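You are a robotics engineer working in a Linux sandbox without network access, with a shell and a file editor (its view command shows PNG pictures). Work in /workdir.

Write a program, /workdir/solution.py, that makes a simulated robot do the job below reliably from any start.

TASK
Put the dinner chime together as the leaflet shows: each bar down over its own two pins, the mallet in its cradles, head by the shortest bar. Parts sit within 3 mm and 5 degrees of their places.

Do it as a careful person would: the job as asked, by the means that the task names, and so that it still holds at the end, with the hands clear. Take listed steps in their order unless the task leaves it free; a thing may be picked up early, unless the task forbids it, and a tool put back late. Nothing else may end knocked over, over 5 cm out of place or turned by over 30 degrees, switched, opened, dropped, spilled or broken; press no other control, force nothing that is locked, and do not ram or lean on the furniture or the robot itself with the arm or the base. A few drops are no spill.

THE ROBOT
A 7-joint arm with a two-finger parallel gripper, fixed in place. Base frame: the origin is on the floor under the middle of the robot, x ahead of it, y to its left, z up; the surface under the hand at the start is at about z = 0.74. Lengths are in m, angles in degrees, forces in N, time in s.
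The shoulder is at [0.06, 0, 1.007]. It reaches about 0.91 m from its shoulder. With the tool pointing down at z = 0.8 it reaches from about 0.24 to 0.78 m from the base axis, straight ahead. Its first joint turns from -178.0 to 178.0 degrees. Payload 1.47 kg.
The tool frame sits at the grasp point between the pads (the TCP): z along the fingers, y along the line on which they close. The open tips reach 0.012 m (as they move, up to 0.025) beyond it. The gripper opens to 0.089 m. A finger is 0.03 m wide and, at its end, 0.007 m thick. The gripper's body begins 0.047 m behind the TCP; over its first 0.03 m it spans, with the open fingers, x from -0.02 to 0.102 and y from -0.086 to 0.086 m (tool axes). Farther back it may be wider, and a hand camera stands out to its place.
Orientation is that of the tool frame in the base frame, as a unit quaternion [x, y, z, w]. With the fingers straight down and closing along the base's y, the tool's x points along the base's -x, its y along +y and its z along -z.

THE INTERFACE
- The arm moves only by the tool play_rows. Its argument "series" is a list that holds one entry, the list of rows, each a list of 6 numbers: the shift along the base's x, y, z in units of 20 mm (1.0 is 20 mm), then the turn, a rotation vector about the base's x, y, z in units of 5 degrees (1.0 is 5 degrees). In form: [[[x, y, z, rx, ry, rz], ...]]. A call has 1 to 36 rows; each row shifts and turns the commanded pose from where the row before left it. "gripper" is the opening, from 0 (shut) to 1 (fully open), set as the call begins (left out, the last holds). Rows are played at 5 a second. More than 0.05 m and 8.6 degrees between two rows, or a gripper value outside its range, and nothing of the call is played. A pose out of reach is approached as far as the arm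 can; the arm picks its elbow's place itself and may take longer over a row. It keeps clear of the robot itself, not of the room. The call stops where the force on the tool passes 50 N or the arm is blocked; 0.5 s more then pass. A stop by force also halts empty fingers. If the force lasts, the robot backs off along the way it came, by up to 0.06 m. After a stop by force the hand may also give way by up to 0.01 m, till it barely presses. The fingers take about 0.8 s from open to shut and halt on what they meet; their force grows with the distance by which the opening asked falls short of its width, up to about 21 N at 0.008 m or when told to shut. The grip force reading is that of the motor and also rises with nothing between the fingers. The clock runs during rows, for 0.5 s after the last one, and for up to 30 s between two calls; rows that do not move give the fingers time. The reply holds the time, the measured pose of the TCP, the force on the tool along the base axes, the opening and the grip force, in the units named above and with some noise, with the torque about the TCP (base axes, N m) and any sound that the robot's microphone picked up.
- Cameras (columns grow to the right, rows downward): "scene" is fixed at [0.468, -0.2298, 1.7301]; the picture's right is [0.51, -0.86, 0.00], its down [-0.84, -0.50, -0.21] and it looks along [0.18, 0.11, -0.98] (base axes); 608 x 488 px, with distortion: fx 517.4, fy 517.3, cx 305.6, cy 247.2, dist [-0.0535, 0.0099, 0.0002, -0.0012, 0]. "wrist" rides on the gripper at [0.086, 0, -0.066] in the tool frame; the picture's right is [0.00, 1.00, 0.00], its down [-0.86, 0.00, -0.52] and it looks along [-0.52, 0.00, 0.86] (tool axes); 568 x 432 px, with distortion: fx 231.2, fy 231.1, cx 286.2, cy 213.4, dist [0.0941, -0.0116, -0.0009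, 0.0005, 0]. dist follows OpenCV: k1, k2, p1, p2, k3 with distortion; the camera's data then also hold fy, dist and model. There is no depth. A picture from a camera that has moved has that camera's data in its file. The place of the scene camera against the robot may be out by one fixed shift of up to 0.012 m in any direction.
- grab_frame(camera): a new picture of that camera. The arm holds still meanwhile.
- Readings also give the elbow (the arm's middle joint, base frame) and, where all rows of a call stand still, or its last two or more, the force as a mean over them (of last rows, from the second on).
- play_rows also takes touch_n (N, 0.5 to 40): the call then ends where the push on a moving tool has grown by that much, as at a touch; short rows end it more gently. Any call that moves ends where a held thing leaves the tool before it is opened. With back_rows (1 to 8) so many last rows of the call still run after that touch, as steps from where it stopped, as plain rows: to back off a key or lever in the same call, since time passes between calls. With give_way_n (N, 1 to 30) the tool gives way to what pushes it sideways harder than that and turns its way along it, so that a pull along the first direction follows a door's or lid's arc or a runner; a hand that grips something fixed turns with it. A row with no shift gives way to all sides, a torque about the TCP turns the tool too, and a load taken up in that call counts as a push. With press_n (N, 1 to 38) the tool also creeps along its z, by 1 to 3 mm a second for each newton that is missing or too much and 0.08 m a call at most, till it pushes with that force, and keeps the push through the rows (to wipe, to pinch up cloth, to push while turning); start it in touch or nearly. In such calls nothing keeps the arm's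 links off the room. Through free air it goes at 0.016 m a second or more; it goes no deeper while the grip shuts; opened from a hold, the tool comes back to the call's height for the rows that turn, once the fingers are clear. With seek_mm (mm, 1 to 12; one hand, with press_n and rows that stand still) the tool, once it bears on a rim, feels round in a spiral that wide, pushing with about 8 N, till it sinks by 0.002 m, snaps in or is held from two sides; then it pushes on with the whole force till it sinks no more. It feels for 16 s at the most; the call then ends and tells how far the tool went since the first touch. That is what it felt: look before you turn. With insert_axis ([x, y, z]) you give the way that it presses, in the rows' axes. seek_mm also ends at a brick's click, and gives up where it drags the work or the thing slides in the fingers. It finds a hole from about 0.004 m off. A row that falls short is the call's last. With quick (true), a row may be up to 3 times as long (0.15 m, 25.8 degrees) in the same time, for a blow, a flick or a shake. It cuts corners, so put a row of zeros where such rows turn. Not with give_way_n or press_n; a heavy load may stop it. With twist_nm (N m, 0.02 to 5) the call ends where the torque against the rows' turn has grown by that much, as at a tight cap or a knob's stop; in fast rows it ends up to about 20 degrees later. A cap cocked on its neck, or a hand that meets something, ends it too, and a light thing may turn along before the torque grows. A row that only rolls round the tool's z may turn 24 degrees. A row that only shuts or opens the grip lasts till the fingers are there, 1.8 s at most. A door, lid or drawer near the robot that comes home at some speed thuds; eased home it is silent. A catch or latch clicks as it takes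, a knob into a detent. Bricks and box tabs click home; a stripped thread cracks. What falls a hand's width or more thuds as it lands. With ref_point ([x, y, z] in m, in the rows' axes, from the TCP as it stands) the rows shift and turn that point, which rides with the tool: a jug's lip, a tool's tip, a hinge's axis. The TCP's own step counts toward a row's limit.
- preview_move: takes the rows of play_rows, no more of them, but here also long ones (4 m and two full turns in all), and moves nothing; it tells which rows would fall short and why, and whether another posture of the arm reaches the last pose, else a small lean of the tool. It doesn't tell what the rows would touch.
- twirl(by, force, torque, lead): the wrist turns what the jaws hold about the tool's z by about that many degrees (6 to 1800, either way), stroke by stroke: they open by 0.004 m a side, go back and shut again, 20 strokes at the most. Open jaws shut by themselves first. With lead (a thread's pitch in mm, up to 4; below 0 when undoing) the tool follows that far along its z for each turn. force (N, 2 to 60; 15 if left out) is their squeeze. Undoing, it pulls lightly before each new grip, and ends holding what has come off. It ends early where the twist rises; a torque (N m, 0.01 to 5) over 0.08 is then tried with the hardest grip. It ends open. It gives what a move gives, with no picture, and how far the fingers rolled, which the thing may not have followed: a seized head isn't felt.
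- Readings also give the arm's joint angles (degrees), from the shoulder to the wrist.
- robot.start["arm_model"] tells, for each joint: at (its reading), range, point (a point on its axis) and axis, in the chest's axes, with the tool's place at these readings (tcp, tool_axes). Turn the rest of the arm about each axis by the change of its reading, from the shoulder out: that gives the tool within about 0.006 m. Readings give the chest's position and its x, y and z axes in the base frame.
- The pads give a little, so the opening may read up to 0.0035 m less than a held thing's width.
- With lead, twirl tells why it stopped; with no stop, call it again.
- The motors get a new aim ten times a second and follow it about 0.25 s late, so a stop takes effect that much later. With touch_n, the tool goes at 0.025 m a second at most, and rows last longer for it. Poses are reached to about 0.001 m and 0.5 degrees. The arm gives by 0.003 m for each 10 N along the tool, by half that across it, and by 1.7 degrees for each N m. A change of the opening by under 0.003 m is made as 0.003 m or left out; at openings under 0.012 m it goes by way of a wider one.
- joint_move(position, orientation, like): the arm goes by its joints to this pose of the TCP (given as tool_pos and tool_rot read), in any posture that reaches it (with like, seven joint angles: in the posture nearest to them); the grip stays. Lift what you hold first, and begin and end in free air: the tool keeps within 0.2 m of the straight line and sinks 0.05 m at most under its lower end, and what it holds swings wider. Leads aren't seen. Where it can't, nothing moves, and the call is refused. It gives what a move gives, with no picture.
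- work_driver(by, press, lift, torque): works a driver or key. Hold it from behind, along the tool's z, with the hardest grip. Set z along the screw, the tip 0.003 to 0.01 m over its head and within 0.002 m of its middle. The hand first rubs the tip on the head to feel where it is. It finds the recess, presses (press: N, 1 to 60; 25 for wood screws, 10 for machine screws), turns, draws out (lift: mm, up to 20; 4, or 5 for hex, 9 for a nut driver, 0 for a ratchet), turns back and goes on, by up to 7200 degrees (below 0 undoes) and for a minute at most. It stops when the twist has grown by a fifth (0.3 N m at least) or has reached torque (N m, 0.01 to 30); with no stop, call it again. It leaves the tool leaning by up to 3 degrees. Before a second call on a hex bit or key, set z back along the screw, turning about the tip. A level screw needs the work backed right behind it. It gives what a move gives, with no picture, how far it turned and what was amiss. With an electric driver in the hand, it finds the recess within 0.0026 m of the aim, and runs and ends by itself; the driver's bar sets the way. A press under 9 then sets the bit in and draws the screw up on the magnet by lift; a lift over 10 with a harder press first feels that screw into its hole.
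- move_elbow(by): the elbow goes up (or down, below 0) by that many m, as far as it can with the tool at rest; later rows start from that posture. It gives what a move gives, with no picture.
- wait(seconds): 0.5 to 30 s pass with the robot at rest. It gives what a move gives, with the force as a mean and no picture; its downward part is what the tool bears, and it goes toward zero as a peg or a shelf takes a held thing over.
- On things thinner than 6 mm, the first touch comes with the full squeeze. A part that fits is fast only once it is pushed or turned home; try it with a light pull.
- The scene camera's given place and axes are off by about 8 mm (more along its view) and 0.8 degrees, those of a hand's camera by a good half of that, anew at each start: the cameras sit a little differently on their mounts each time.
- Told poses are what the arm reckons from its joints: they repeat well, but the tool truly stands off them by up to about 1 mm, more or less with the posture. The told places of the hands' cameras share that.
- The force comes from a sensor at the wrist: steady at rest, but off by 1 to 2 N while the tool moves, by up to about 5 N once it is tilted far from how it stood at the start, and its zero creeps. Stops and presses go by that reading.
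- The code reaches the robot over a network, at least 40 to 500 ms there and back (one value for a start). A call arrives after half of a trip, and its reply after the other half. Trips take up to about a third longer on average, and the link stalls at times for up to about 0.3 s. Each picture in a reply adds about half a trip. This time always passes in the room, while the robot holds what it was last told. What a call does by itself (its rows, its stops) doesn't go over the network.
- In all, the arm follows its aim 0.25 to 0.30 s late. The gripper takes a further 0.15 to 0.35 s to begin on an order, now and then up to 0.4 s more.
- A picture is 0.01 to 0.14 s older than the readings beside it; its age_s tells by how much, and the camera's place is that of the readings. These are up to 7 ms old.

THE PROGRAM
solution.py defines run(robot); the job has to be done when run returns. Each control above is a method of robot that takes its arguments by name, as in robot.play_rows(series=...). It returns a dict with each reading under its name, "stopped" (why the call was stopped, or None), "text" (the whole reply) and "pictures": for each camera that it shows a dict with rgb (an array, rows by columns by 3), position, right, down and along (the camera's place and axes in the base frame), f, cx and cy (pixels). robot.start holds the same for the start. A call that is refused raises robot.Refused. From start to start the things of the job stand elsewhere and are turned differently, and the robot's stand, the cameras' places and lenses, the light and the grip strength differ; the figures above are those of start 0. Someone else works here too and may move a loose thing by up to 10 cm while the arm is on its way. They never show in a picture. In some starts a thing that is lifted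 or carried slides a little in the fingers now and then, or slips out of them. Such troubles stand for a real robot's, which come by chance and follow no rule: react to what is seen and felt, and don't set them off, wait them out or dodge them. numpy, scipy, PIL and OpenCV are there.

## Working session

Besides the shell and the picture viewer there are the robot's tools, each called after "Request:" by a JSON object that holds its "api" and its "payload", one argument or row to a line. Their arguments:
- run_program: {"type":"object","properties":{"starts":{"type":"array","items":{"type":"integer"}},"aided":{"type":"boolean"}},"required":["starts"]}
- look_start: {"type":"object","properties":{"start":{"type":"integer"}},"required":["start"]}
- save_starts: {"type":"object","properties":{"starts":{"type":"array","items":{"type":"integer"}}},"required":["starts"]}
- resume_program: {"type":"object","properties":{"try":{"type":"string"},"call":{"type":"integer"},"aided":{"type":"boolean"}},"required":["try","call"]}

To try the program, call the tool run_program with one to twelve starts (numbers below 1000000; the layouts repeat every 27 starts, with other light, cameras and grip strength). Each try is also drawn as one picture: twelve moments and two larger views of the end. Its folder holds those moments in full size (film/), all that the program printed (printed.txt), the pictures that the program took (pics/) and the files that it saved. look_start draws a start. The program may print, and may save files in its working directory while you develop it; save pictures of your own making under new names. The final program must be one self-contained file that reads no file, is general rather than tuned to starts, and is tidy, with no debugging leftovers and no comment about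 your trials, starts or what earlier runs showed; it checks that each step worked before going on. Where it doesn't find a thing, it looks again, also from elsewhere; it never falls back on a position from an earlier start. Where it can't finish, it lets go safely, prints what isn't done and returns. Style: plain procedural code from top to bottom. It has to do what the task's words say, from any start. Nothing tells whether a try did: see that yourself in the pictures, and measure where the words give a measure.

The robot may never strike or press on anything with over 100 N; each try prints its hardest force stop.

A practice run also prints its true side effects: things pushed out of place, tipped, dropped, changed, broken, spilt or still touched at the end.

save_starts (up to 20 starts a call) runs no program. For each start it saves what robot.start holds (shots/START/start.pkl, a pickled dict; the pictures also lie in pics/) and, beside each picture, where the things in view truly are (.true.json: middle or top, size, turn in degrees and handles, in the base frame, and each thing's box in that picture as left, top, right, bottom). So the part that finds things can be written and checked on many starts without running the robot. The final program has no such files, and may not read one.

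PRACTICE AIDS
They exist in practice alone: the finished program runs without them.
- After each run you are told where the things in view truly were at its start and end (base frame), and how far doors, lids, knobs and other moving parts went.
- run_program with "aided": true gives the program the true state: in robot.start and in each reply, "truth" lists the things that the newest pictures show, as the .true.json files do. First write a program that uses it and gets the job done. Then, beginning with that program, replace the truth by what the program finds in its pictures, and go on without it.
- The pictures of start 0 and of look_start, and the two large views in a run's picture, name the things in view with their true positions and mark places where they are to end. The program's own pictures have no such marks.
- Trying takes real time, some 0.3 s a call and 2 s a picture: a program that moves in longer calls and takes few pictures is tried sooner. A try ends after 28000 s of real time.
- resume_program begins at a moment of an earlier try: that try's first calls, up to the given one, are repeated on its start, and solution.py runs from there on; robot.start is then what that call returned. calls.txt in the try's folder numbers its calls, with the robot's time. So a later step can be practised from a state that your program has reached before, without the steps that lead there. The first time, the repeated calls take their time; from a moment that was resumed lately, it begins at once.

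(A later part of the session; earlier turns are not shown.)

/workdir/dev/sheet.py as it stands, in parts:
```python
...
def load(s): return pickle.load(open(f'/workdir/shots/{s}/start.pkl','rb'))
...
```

View /workdir/dev/sheet0.png

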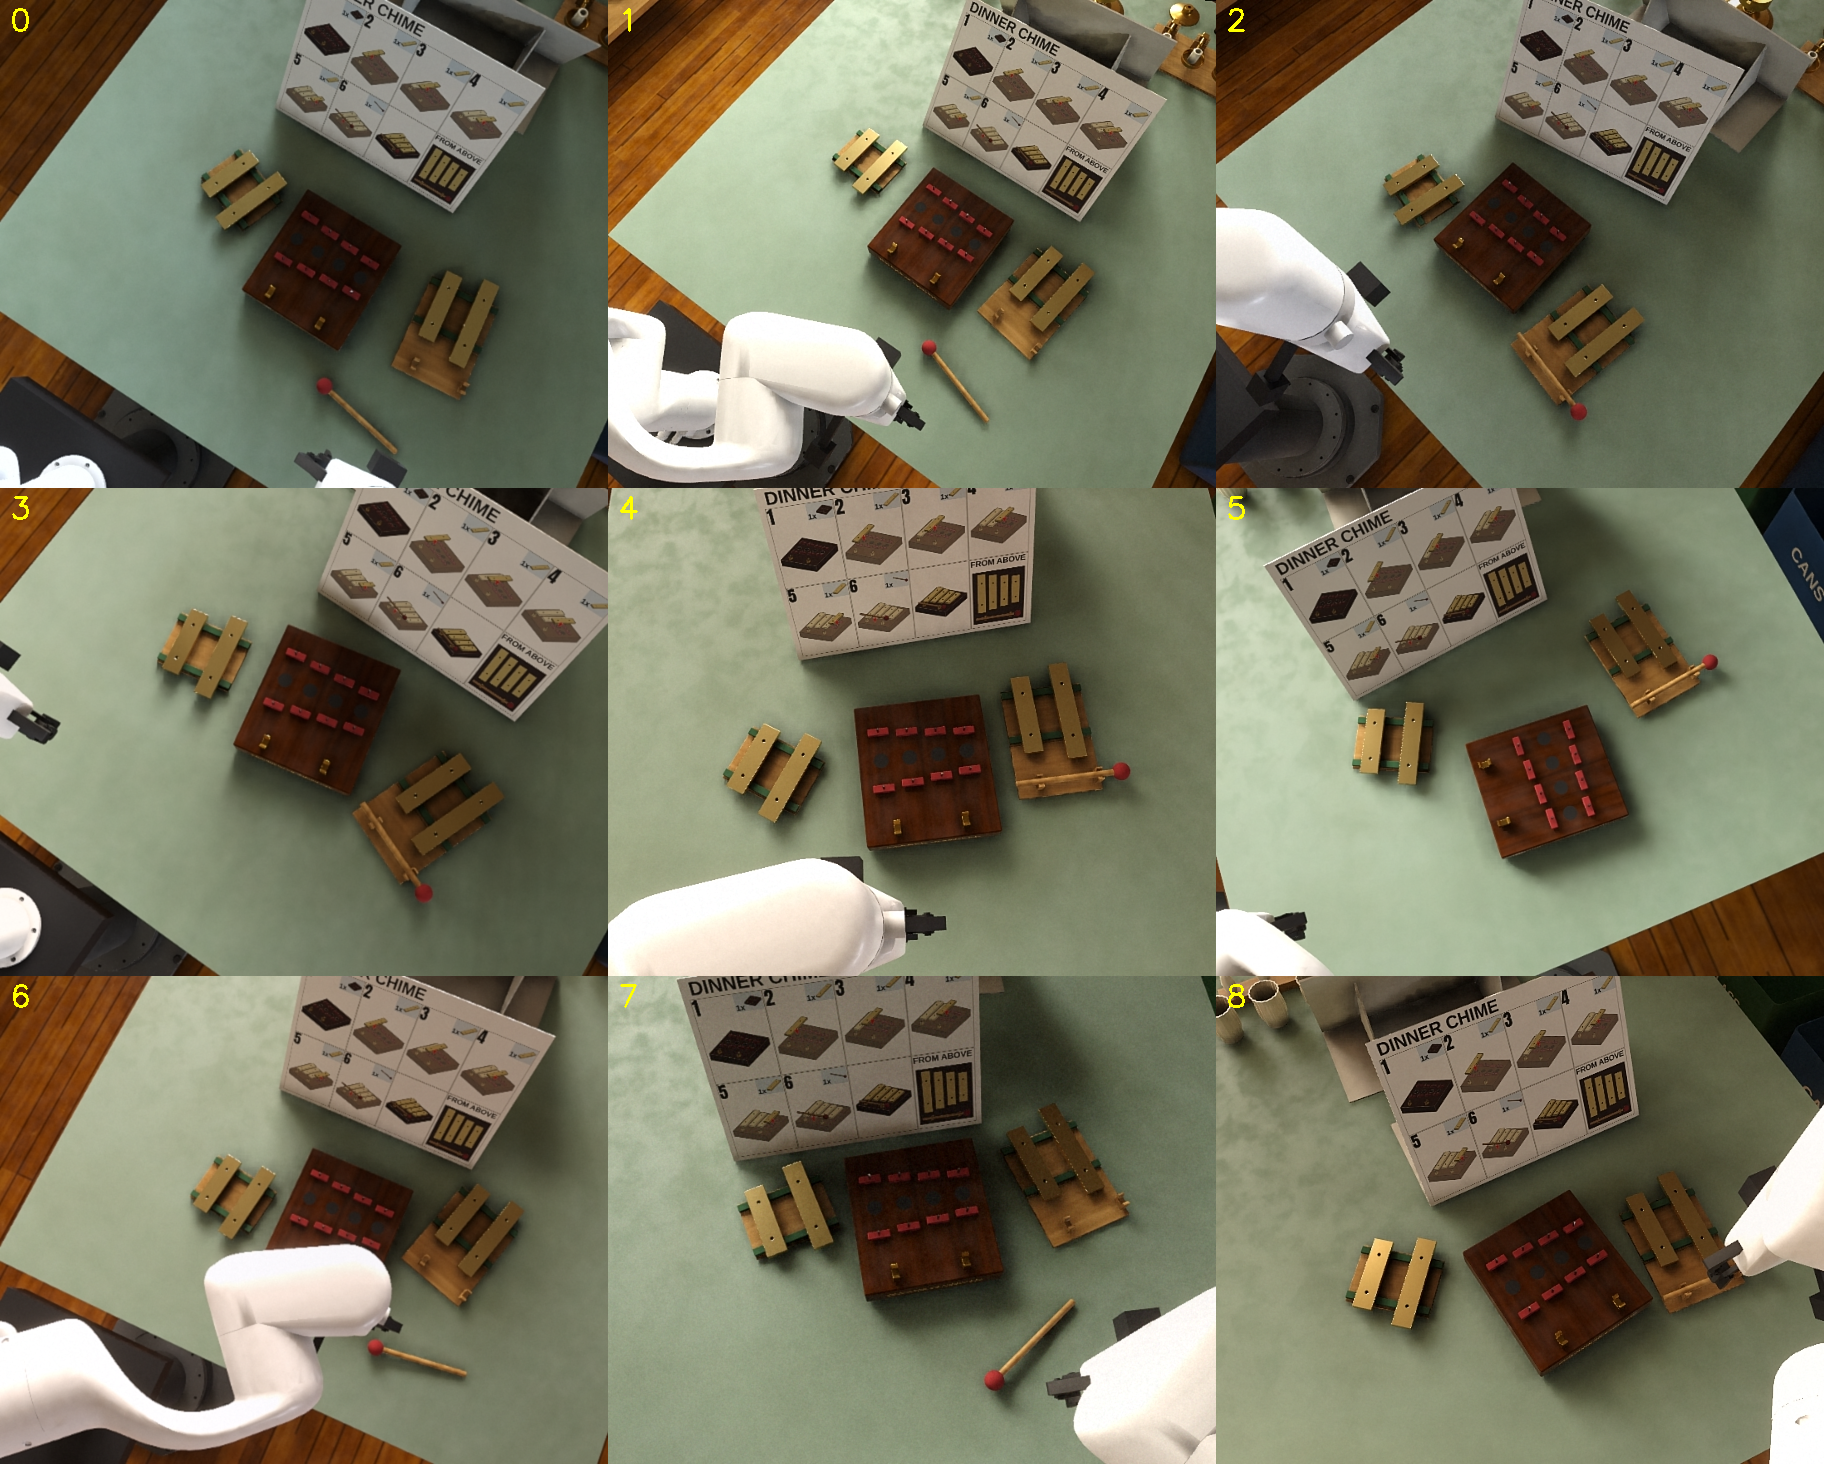

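View /workdir/dev/sheet9.png

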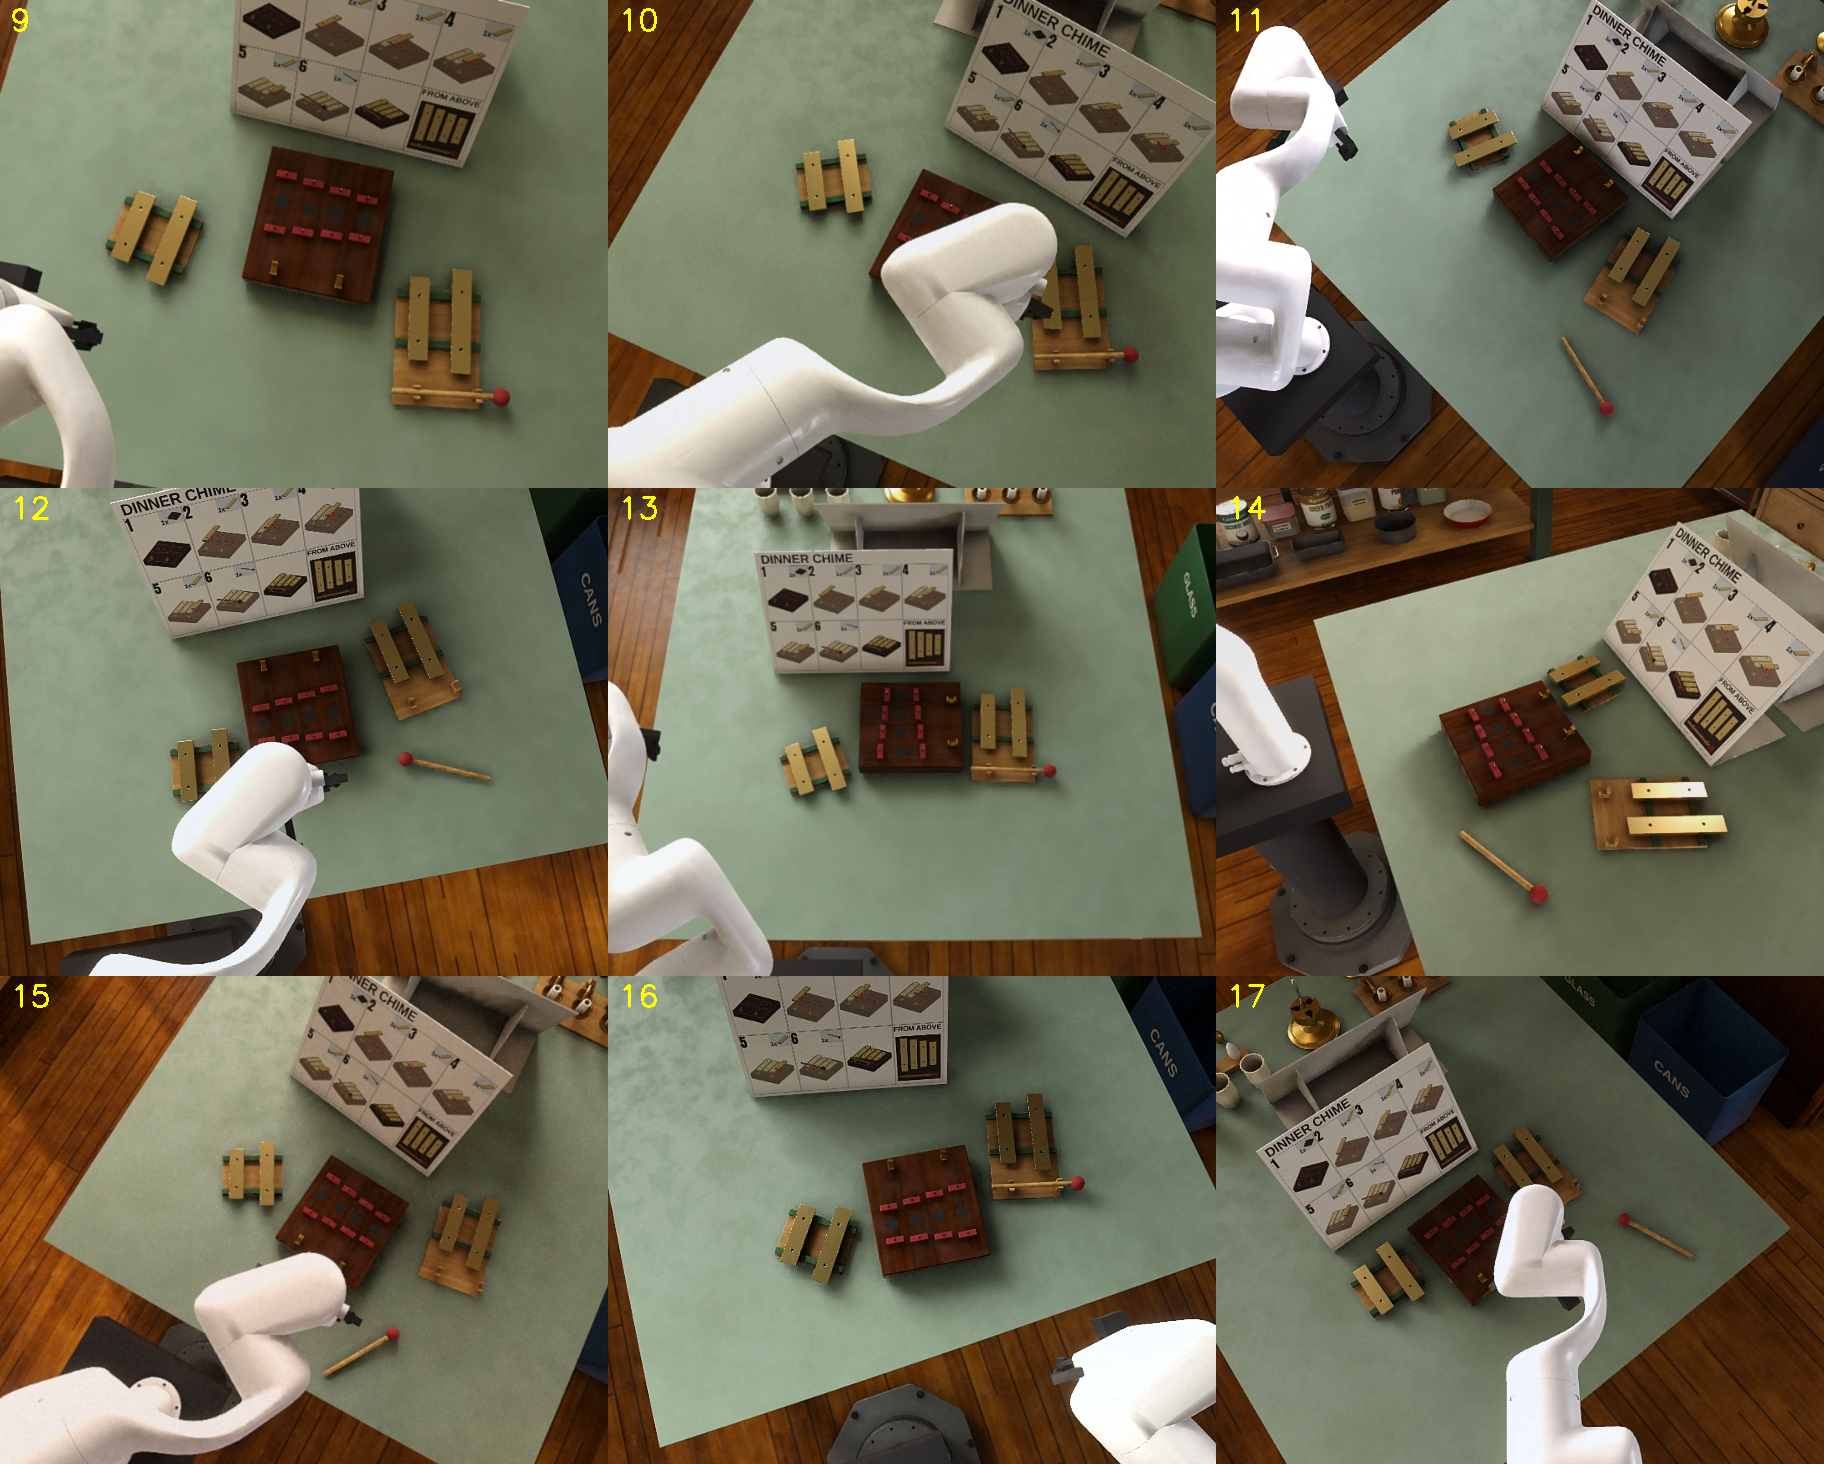

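View /workdir/dev/sheet18.png

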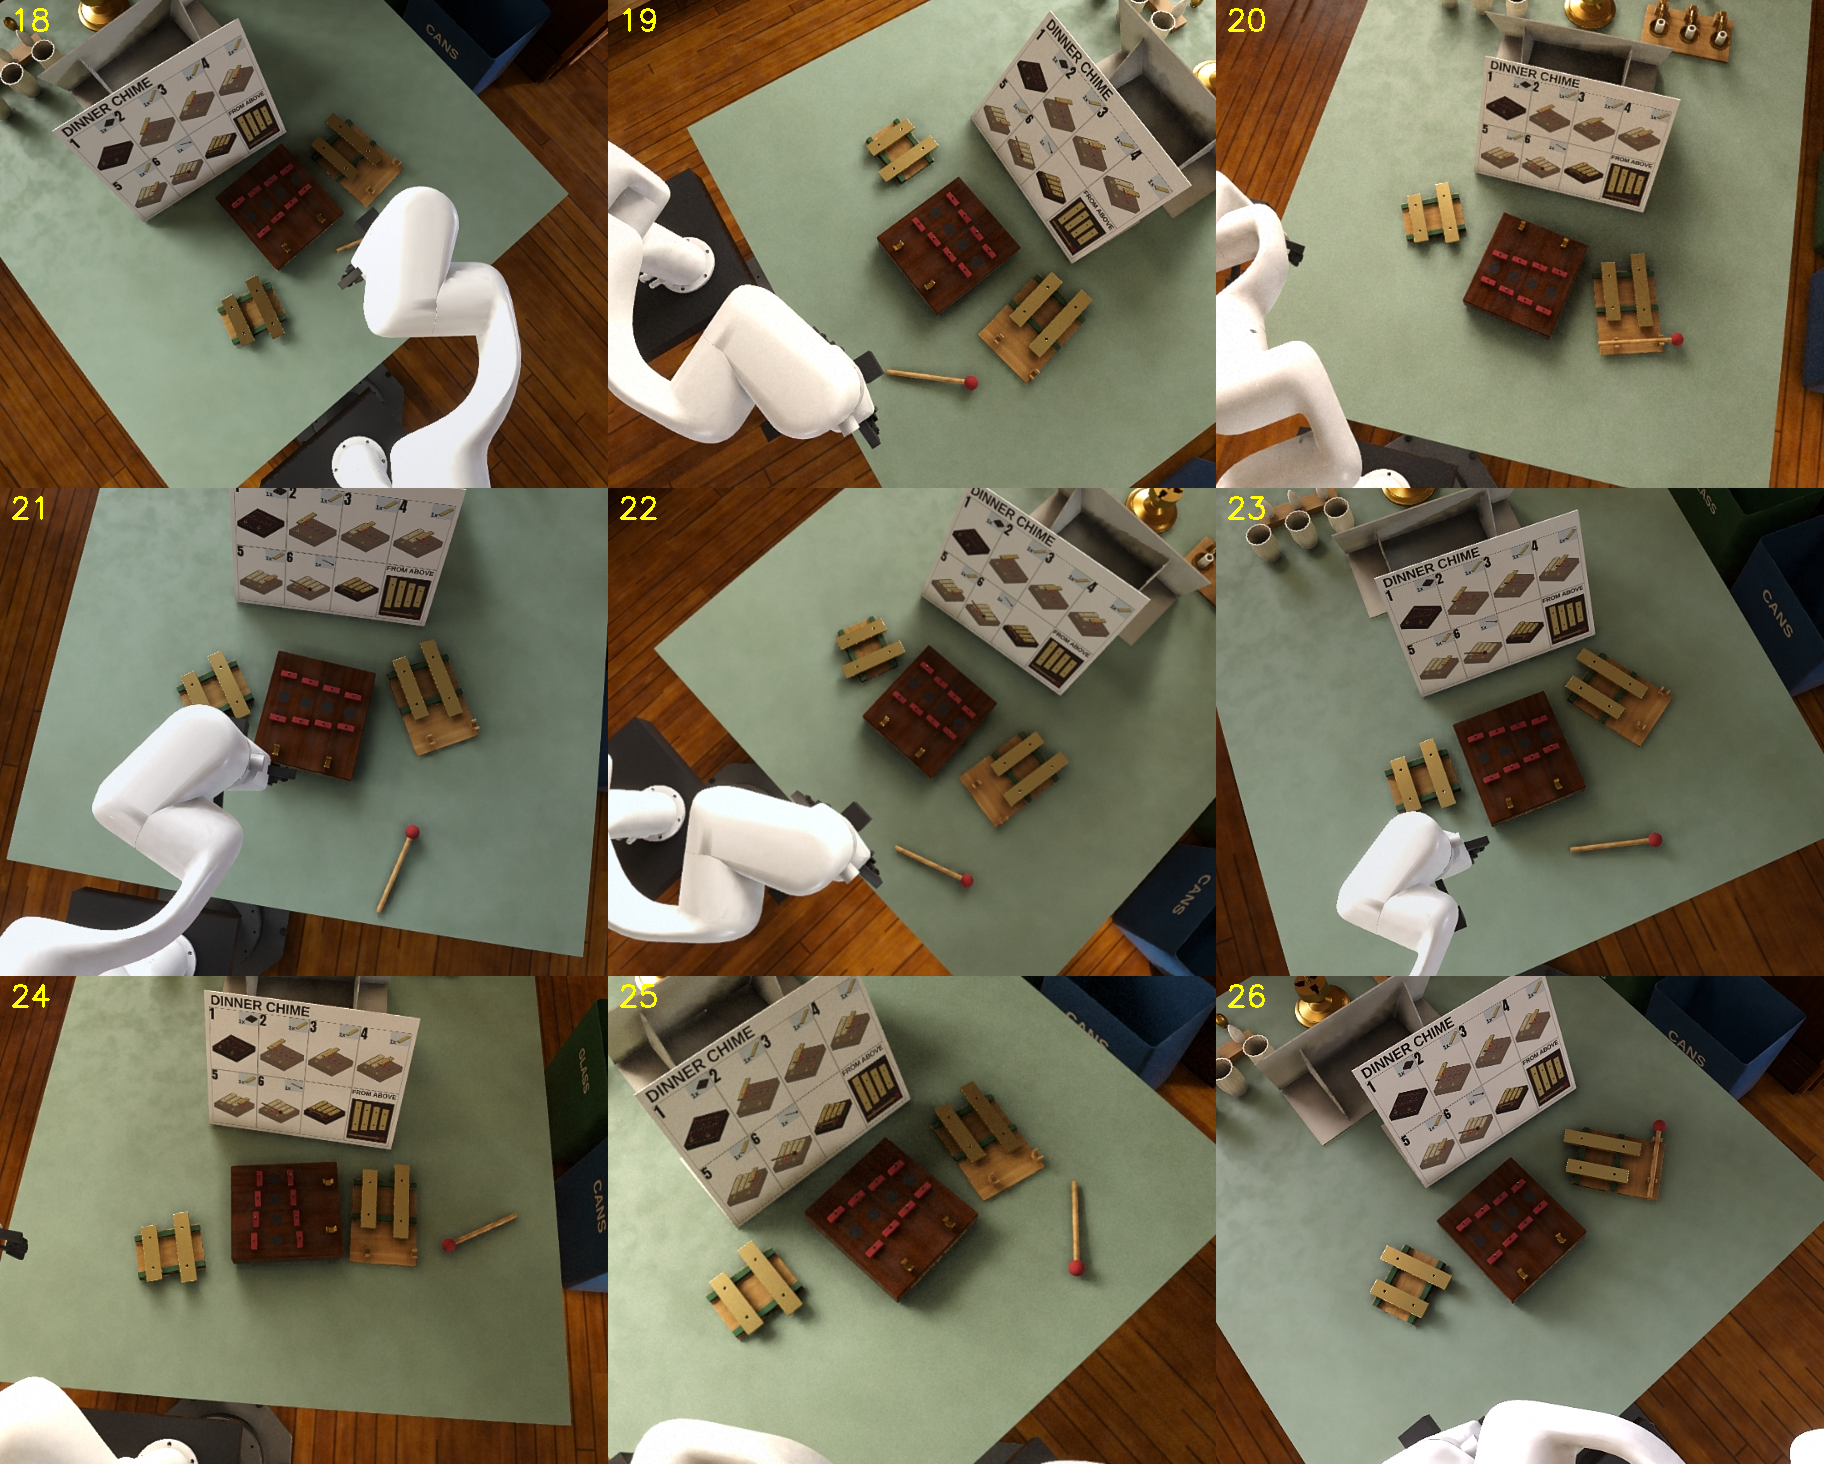

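```bash
cd /workdir; cat > dev/base.py <<'E'
import numpy as np, cv2, pickle
from scipy.spatial.transform import Rotation as Rot
def down(yaw, pitch=0):
    return Rot.from_euler('z',yaw,degrees=True)*Rot.from_quat([0,1,0,0])*Rot.from_euler('y',pitch,degrees=True)
class A: pass
def init(robot):
    A.r=robot; A.last=robot.start; A.p=np.array(robot.start['tool_pos']); A.R=Rot.from_quat(robot.start['tool_rot']); A.log=[]
def go(p,R=None,step=0.04,still=2,**kw):
    R=A.R if R is None else R
    p=np.array(p,float)
    d=p-A.p; rv=(R*A.R.inv()).as_rotvec(degrees=True)
    n=int(max(1,np.ceil(np.linalg.norm(d)/step),np.ceil(np.linalg.norm(rv)/8)))
    rows=[list(d/n/0.02)+list(rv/n/5)]*n+[[0]*6]*still
    for i in range(0,len(rows),36):
        r=A.r.play_rows(series=[[list(map(float,x)) for x in rows[i:i+36]]],**kw)
    A.last=r; A.p=p; A.R=R
    print('go',np.round(p,4),'->',r['tool_pos'],r['tool_rot'],r['stopped'],r['ft_force'],r['opening'],r['joint angles'],list(r['pictures']))
    if r['stopped']:
        A.p=np.array(r['tool_pos']); A.R=Rot.from_quat(r['tool_rot'])
    return r
def snap(name,cam='wrist'):
    r=A.r.grab_frame(camera=cam)
    pickle.dump(r,open(name+'.pkl','wb'))
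    return r
E
cat dev/base.py > solution.py; cat >> solution.py <<'E'
def run(robot):
    init(robot)
    print(robot.start.get('truth'))
    r=go([0.62,-0.18,1.0],down(0,-30)); print(r['text']); r=snap('leaf'); print(r['text'])
    go([0.70,-0.10,0.97],down(0,-35)); snap('leaf2')
    go([0.70,-0.25,0.92],down(0,-35)); snap('leaf3')
    go([0.62,-0.18,0.95],down(0)); snap('b1')
    go([0.637,-0.178,0.86],down(0)); snap('b2')
    go([0.637,-0.178,0.83],down(0)); snap('b3')
    go([0.56,-0.178,0.83],down(0)); snap('b4')
    go([0.56,-0.178,0.90],down(90)); 
    go([0.56,-0.178,0.83],down(90)); snap('b5')
    go([0.65,-0.178,0.83],down(90)); snap('b6')
    go([0.65,-0.178,0.90],down(0));
    go([0.697,-0.474,0.90],down(4));snap('r0')
    go([0.697,-0.474,0.80],down(4));snap('r1')
    go([0.60,-0.444,0.80],down(4));snap('r2')
    go([0.439,-0.37,0.85],down(0));snap('m1')
    go([0.439,-0.37,0.80],down(79));snap('m2')
    snap('sc','scene')
E
```

```text
(no output)
```

Request:
{"api": "run_program", "payload": {
  "starts": [0],
  "aided": true
}}

```text
start 0: the program ran to its end; ended at 40 s after 31 calls; force stops 0; side effects: none; picture: runs/003_start0/film.png
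truly, at the start (base frame, m): dinner chime box middle [0.637, -0.178, 0.772], turned -91.0 degrees; longest chime bar middle [0.697, -0.474, 0.756], turned -86.0 degrees; long chime bar middle [0.683, 0.01, 0.756], turned -111.0 degrees; short chime bar middle [0.692, -0.404, 0.756], turned -86.0 degrees; shortest chime bar middle [0.708, 0.075, 0.756], turned -111.0 degrees; chime mallet middle [0.439, -0.37, 0.75], turned 79.0 degrees; right bar rest middle [0.65, -0.442, 0.754], turned -86.0 degrees
truly, at the end (base frame, m): dinner chime box middle [0.637, -0.178, 0.772], turned -91.0 degrees; longest chime bar middle [0.697, -0.474, 0.756], turned -86.0 degrees; long chime bar middle [0.683, 0.01, 0.756], turned -111.0 degrees; short chime bar middle [0.692, -0.404, 0.756], turned -86.0 degrees; shortest chime bar middle [0.708, 0.075, 0.756], turned -111.0 degrees; chime mallet middle [0.439, -0.37, 0.75], turned 79.0 degrees; right bar rest middle [0.65, -0.442, 0.754], turned -86.0 degrees; left bar rest middle [0.695, 0.042, 0.746], turned -111.0 degrees
ool's z of: [30.0, -320.0]
chest position: [0.0, 0.0001, 1.007]
chest axes: [[1.0, 0.0, 0.0], [0.0, 1.0, 0.0], [0.0, 0.0, 1.0]]
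taken
go [ 0.7  -0.1   0.97] -> [0.6996, -0.0996, 0.9696] [0.0, 0.953, -0.002, 0.302] None [-0.1, 0.5, 0.1] 0.0887 [-21.3, 15.2, 12.7, 112.6, 7.5, 18.0, 163.4] []
go [ 0.7  -0.25  0.92] -> [0.6996, -0.2499, 0.9196] [0.0, 0.953, -0.002, 0.302] None [-0.2, 0.7, 0.2] 0.0887 [-39.4, 27.9, 18.8, 102.7, 16.5, 19.1, 140.7] []
go [ 0.62 -0.18  0.95] -> [0.6194, -0.1798, 0.9497] [0.002, 1.0, 0.001, 0.003] None [0.0, -0.2, 0.1] 0.0887 [-23.4, 23.6, 6.8, 88.9, -2.7, 67.5, 164.1] []
go [ 0.637 -0.178  0.86 ] -> [0.637, -0.1775, 0.8597] [0.002, 1.0, 0.001, 0.0] None [-0.1, -0.2, 0.0] 0.0887 [-23.5, 31.9, 7.9, 91.4, -4.8, 57.0, 166.0] []
go [ 0.637 -0.178  0.83 ] -> [0.6369, -0.1775, 0.8292] [0.001, 1.0, 0.001, 0.0] None [0.0, -0.1, 0.0] 0.0887 [-23.0, 34.3, 7.2, 92.9, -4.9, 53.2, 166.0] []
go [ 0.56  -0.178  0.83 ] -> [0.5599, -0.178, 0.8298] [0.002, 1.0, 0.001, 0.0] None [0.3, -0.3, 0.0] 0.0887 [-25.6, 21.5, 6.4, 113.0, -3.1, 45.7, 162.6] []
go [ 0.56  -0.178  0.9  ] -> [0.5597, -0.1778, 0.8997] [0.707, -0.707, -0.001, -0.003] None [0.1, 0.0, -0.2] 0.0887 [-37.7, 16.2, 19.6, 109.0, -6.1, 55.9, 74.7] []
go [ 0.56  -0.178  0.83 ] -> [0.5597, -0.178, 0.8295] [-0.707, 0.708, 0.001, 0.003] None [-0.2, -0.1, 0.1] 0.0887 [-38.7, 22.7, 20.4, 112.9, -10.4, 46.2, 77.6] []
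go [ 0.65  -0.178  0.83 ] -> [0.6502, -0.1773, 0.8295] [0.707, -0.707, 0.0, 0.0] None [-0.1, 0.1, 0.1] 0.0887 [-30.7, 37.8, 17.9, 88.8, -13.2, 55.5, 81.1] []
go [ 0.65  -0.178  0.9  ] -> [0.6497, -0.1779, 0.8989] [-0.002, 1.0, -0.001, 0.002] None [0.3, 0.1, 0.1] 0.0887 [-18.1, 31.6, 1.8, 85.0, -1.2, 63.3, 163.7] []
go [ 0.697 -0.474  0.9  ] -> [0.6766, -0.3524, 0.8986] [-0.022, 1.0, -0.001, 0.0] None [0.0, -0.3, 0.2] 0.0887 [-29.9, 66.8, 1.0, 24.2, -1.0, 88.9, 148.0] []
go [ 0.697 -0.474  0.8  ] -> [0.6767, -0.3515, 0.7984] [-0.021, 1.0, 0.0, 0.0] None [-0.1, -0.2, 0.1] 0.0887 [-30.3, 63.5, 1.4, 46.6, -1.4, 69.8, 148.5] []
go [ 0.6   -0.444  0.8  ] -> [0.5799, -0.3212, 0.7989] [-0.02, 1.0, 0.0, 0.0] None [0.2, 0.1, 0.4] 0.0887 [-32.0, 38.1, 0.4, 91.7, -0.3, 50.2, 146.1] []
go [ 0.439 -0.37   0.85 ] -> [0.4187, -0.2473, 0.8484] [0.013, 1.0, -0.001, 0.0] None [0.1, 0.0, 0.0] 0.0887 [-31.7, 3.7, -2.9, 133.9, 0.1, 42.3, 146.9] []
go [ 0.439 -0.37   0.8  ] -> [0.4185, -0.2473, 0.7986] [-0.627, 0.779, 0.002, 0.001] None [-0.1, 0.0, 0.3] 0.0887 [-35.9, 10.3, 1.3, 135.6, -0.2, 34.3, 67.9] []
```

```bash
cd /workdir; ls runs/003_start0 runs/003_start0/pics; head -c 6000 runs/003_start0/printed.txt; cat runs/003_start0/calls.txt | head; cat > dev/show.py <<'E'
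import pickle,sys,cv2,numpy as np
# usage: show.py out scale cols files...
out,sc,cols=sys.argv[1],float(sys.argv[2]),int(sys.argv[3])
ims=[]
for f in sys.argv[4:]:
    if f.endswith('.pkl'):
        im=list(pickle.load(open(f,'rb'))['pictures'].values())[0]['rgb'][...,::-1]
    else: im=cv2.imread(f)
    im=cv2.resize(im,(int(568*sc),int(432*sc)),interpolation=cv2.INTER_CUBIC)
    cv2.putText(im,f.split('/')[-1],(5,20),0,0.6,(0,255,255),1)
    ims.append(im)
while len(ims)%cols: ims.append(ims[0]*0)
cv2.imwrite(out,np.vstack([np.hstack(ims[i:i+cols]) for i in range(0,len(ims),cols)]))
E
cd runs/003_start0; python3 ../../dev/show.py /workdir/dev/a.png 1.7 2 leaf.pkl leaf2.pkl leaf3.pkl b1.pkl; python3 ../../dev/show.py /workdir/dev/b.png 1.7 2 b2.pkl b3.pkl b4.pkl b5.pkl;  python3 ../../dev/show.py /workdir/dev/c.png 1.7 2 b6.pkl r1.pkl r2.pkl m2.pkl
```

```text
runs/003_start0:
b1.pkl
b2.pkl
b3.pkl
b4.pkl
b5.pkl
b6.pkl
calls.txt
film
film.png
leaf.pkl
leaf2.pkl
leaf3.pkl
m1.pkl
m2.pkl
pics
printed.txt
r0.pkl
r1.pkl
r2.pkl
sc.pkl
solution.py

runs/003_start0/pics:
000_scene.json
000_scene.png
000_wrist.json
000_wrist.png
002_wrist.json
002_wrist.png
004_wrist.json
004_wrist.png
007_wrist.json
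007_wrist.png
009_wrist.json
009_wrist.png
011_wrist.json
011_wrist.png
014_wrist.json
014_wrist.png
016_wrist.json
016_wrist.png
020_wrist.json
020_wrist.png
022_wrist.json
022_wrist.png
026_wrist.json
026_wrist.png
028_wrist.json
028_wrist.png
031_wrist.json
031_wrist.png
033_wrist.json
033_wrist.png
036_wrist.json
036_wrist.png
037_scene.json
037_scene.png
[{'name': 'dinner chime box', 'centre': [0.637, -0.178, 0.772], 'size': [0.21, 0.23, 0.065], 'yaw': -91.0, 'tilt': 0, 'foot_top_z': [0.74, 0.805]}, {'name': 'longest chime bar', 'centre': [0.697, -0.474, 0.756], 'size': [0.032, 0.17, 0.009], 'yaw': -86.0, 'tilt': 0, 'foot_top_z': [0.752, 0.761]}, {'name': 'long chime bar', 'centre': [0.683, 0.01, 0.756], 'size': [0.032, 0.152, 0.009], 'yaw': -111.0, 'tilt': 0, 'foot_top_z': [0.752, 0.761]}, {'name': 'short chime bar', 'centre': [0.692, -0.404, 0.756], 'size': [0.032, 0.135, 0.009], 'yaw': -86.0, 'tilt': 0, 'foot_top_z': [0.752, 0.761]}, {'name': 'shortest chime bar', 'centre': [0.708, 0.075, 0.756], 'size': [0.032, 0.12, 0.009], 'yaw': -111.0, 'tilt': 0, 'foot_top_z': [0.752, 0.761]}, {'name': 'chime mallet', 'centre': [0.439, -0.37, 0.75], 'size': [0.19, 0.029, 0.029], 'yaw': 79.0, 'tilt': 9, 'foot_top_z': [0.728, 0.771]}, {'name': 'right bar rest', 'centre': [0.65, -0.442, 0.754], 'size': [0.14, 0.19, 0.028], 'yaw': -86.0, 'tilt': 0, 'foot_top_z': [0.74, 0.768]}]
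go [ 0.62 -0.18  1.  ] -> [0.6196, -0.1799, 1.0] [0.001, 0.966, 0.001, 0.26] None [-0.5, 0.8, 0.1] 0.0887 [-32.1, 4.1, 12.5, 117.6, 17.7, 31.0, 147.2] []
time_s: 2.6
tool_pos: [0.6196, -0.1799, 1.0]
tool_rot: [0.001, 0.966, 0.001, 0.26]
ft_force: [-0.5, 0.8, 0.1]
mean force: [0.27, 0.75, 0.27]
torque: [-0.11, -0.05, -0.02]
opening: 0.0887
grip_force: 0.1
joint angles: [-32.1, 4.1, 12.5, 117.6, 17.7, 31.0, 147.2]
elbow: [0.127, -0.0291, 1.296]
joints allow a turn about the tool's z of: [30.0, -320.0]
chest position: [0.0, 0.0001, 1.007]
chest axes: [[1.0, 0.0, 0.0], [0.0, 1.0, 0.0], [0.0, 0.0, 1.0]]
taken
go [ 0.7  -0.1   0.97] -> [0.6996, -0.0996, 0.9696] [0.0, 0.953, -0.002, 0.302] None [-0.1, 0.5, 0.1] 0.0887 [-21.3, 15.2, 12.7, 112.6, 7.5, 18.0, 163.4] []
go [ 0.7  -0.25  0.92] -> [0.6996, -0.2499, 0.9196] [0.0, 0.953, -0.002, 0.302] None [-0.2, 0.7, 0.2] 0.0887 [-39.4, 27.9, 18.8, 102.7, 16.5, 19.1, 140.7] []
go [ 0.62 -0.18  0.95] -> [0.6194, -0.1798, 0.9497] [0.002, 1.0, 0.001, 0.003] None [0.0, -0.2, 0.1] 0.0887 [-23.4, 23.6, 6.8, 88.9, -2.7, 67.5, 164.1] []
go [ 0.637 -0.178  0.86 ] -> [0.637, -0.1775, 0.8597] [0.002, 1.0, 0.001, 0.0] None [-0.1, -0.2, 0.0] 0.0887 [-23.5, 31.9, 7.9, 91.4, -4.8, 57.0, 166.0] []
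go [ 0.637 -0.178  0.83 ] -> [0.6369, -0.1775, 0.8292] [0.001, 1.0, 0.001, 0.0] None [0.0, -0.1, 0.0] 0.0887 [-23.0, 34.3, 7.2, 92.9, -4.9, 53.2, 166.0] []
go [ 0.56  -0.178  0.83 ] -> [0.5599, -0.178, 0.8298] [0.002, 1.0, 0.001, 0.0] None [0.3, -0.3, 0.0] 0.0887 [-25.6, 21.5, 6.4, 113.0, -3.1, 45.7, 162.6] []
go [ 0.56  -0.178  0.9  ] -> [0.5597, -0.1778, 0.8997] [0.707, -0.707, -0.001, -0.003] None [0.1, 0.0, -0.2] 0.0887 [-37.7, 16.2, 19.6, 109.0, -6.1, 55.9, 74.7] []
go [ 0.56  -0.178  0.83 ] -> [0.5597, -0.178, 0.8295] [-0.707, 0.708, 0.001, 0.003] None [-0.2, -0.1, 0.1] 0.0887 [-38.7, 22.7, 20.4, 112.9, -10.4, 46.2, 77.6] []
go [ 0.65  -0.178  0.83 ] -> [0.6502, -0.1773, 0.8295] [0.707, -0.707, 0.0, 0.0] None [-0.1, 0.1, 0.1] 0.0887 [-30.7, 37.8, 17.9, 88.8, -13.2, 55.5, 81.1] []
go [ 0.65  -0.178  0.9  ] -> [0.6497, -0.1779, 0.8989] [-0.002, 1.0, -0.001, 0.002] None [0.3, 0.1, 0.1] 0.0887 [-18.1, 31.6, 1.8, 85.0, -1.2, 63.3, 163.7] []
go [ 0.697 -0.474  0.9  ] -> [0.6766, -0.3524, 0.8986] [-0.022, 1.0, -0.001, 0.0] None [0.0, -0.3, 0.2] 0.0887 [-29.9, 66.8, 1.0, 24.2, -1.0, 88.9, 148.0] []
go [ 0.697 -0.474  0.8  ] -> [0.6767, -0.3515, 0.7984] [-0.021, 1.0, 0.0, 0.0] None [-0.1, -0.2, 0.1] 0.0887 [-30.3, 63.5, 1.4, 46.6, -1.4, 69.8, 148.5] []
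go [ 0.6   -0.444  0.8  ] -> [0.5799, -0.3212, 0.7989] [-0.02, 1.0, 0.0, 0.0] None [0.2, 0.1, 0.4] 0.0887 [-32.0, 38.1, 0.4, 91.7, -0.3, 50.2, 146.1] []
go [ 0.439 -0.37   0.85 ] -> [0.4187, -0.2473, 0.8484] [0.013, 1.0, -0.001, 0.0] None [0.1, 0.0, 0.0] 0.0887 [-31.7, 3.7, -2.9, 133.9, 0.1, 42.3, 146.9] []
go [ 0.439 -0.37   0.8  ] -> [0.4185, -0.2473, 0.7986] [-0.627, 0.779, 0.002, 0.001] None [-0.1, 0.0, 0.3] 0.0887 [-35.9, 10.3, 1.3, 135.6, -0.2, 34.3, 67.9] []
1 2.6 s play_rows
2 2.9 s grab_frame
3 4.8 s play_rows
4 5.0 s grab_frame
5 7.0 s play_rows
6 7.2 s grab_frame
7 9.5 s play_rows
8 9.8 s grab_frame
9 11.7 s play_rows
10 11.9 s grab_frame
```

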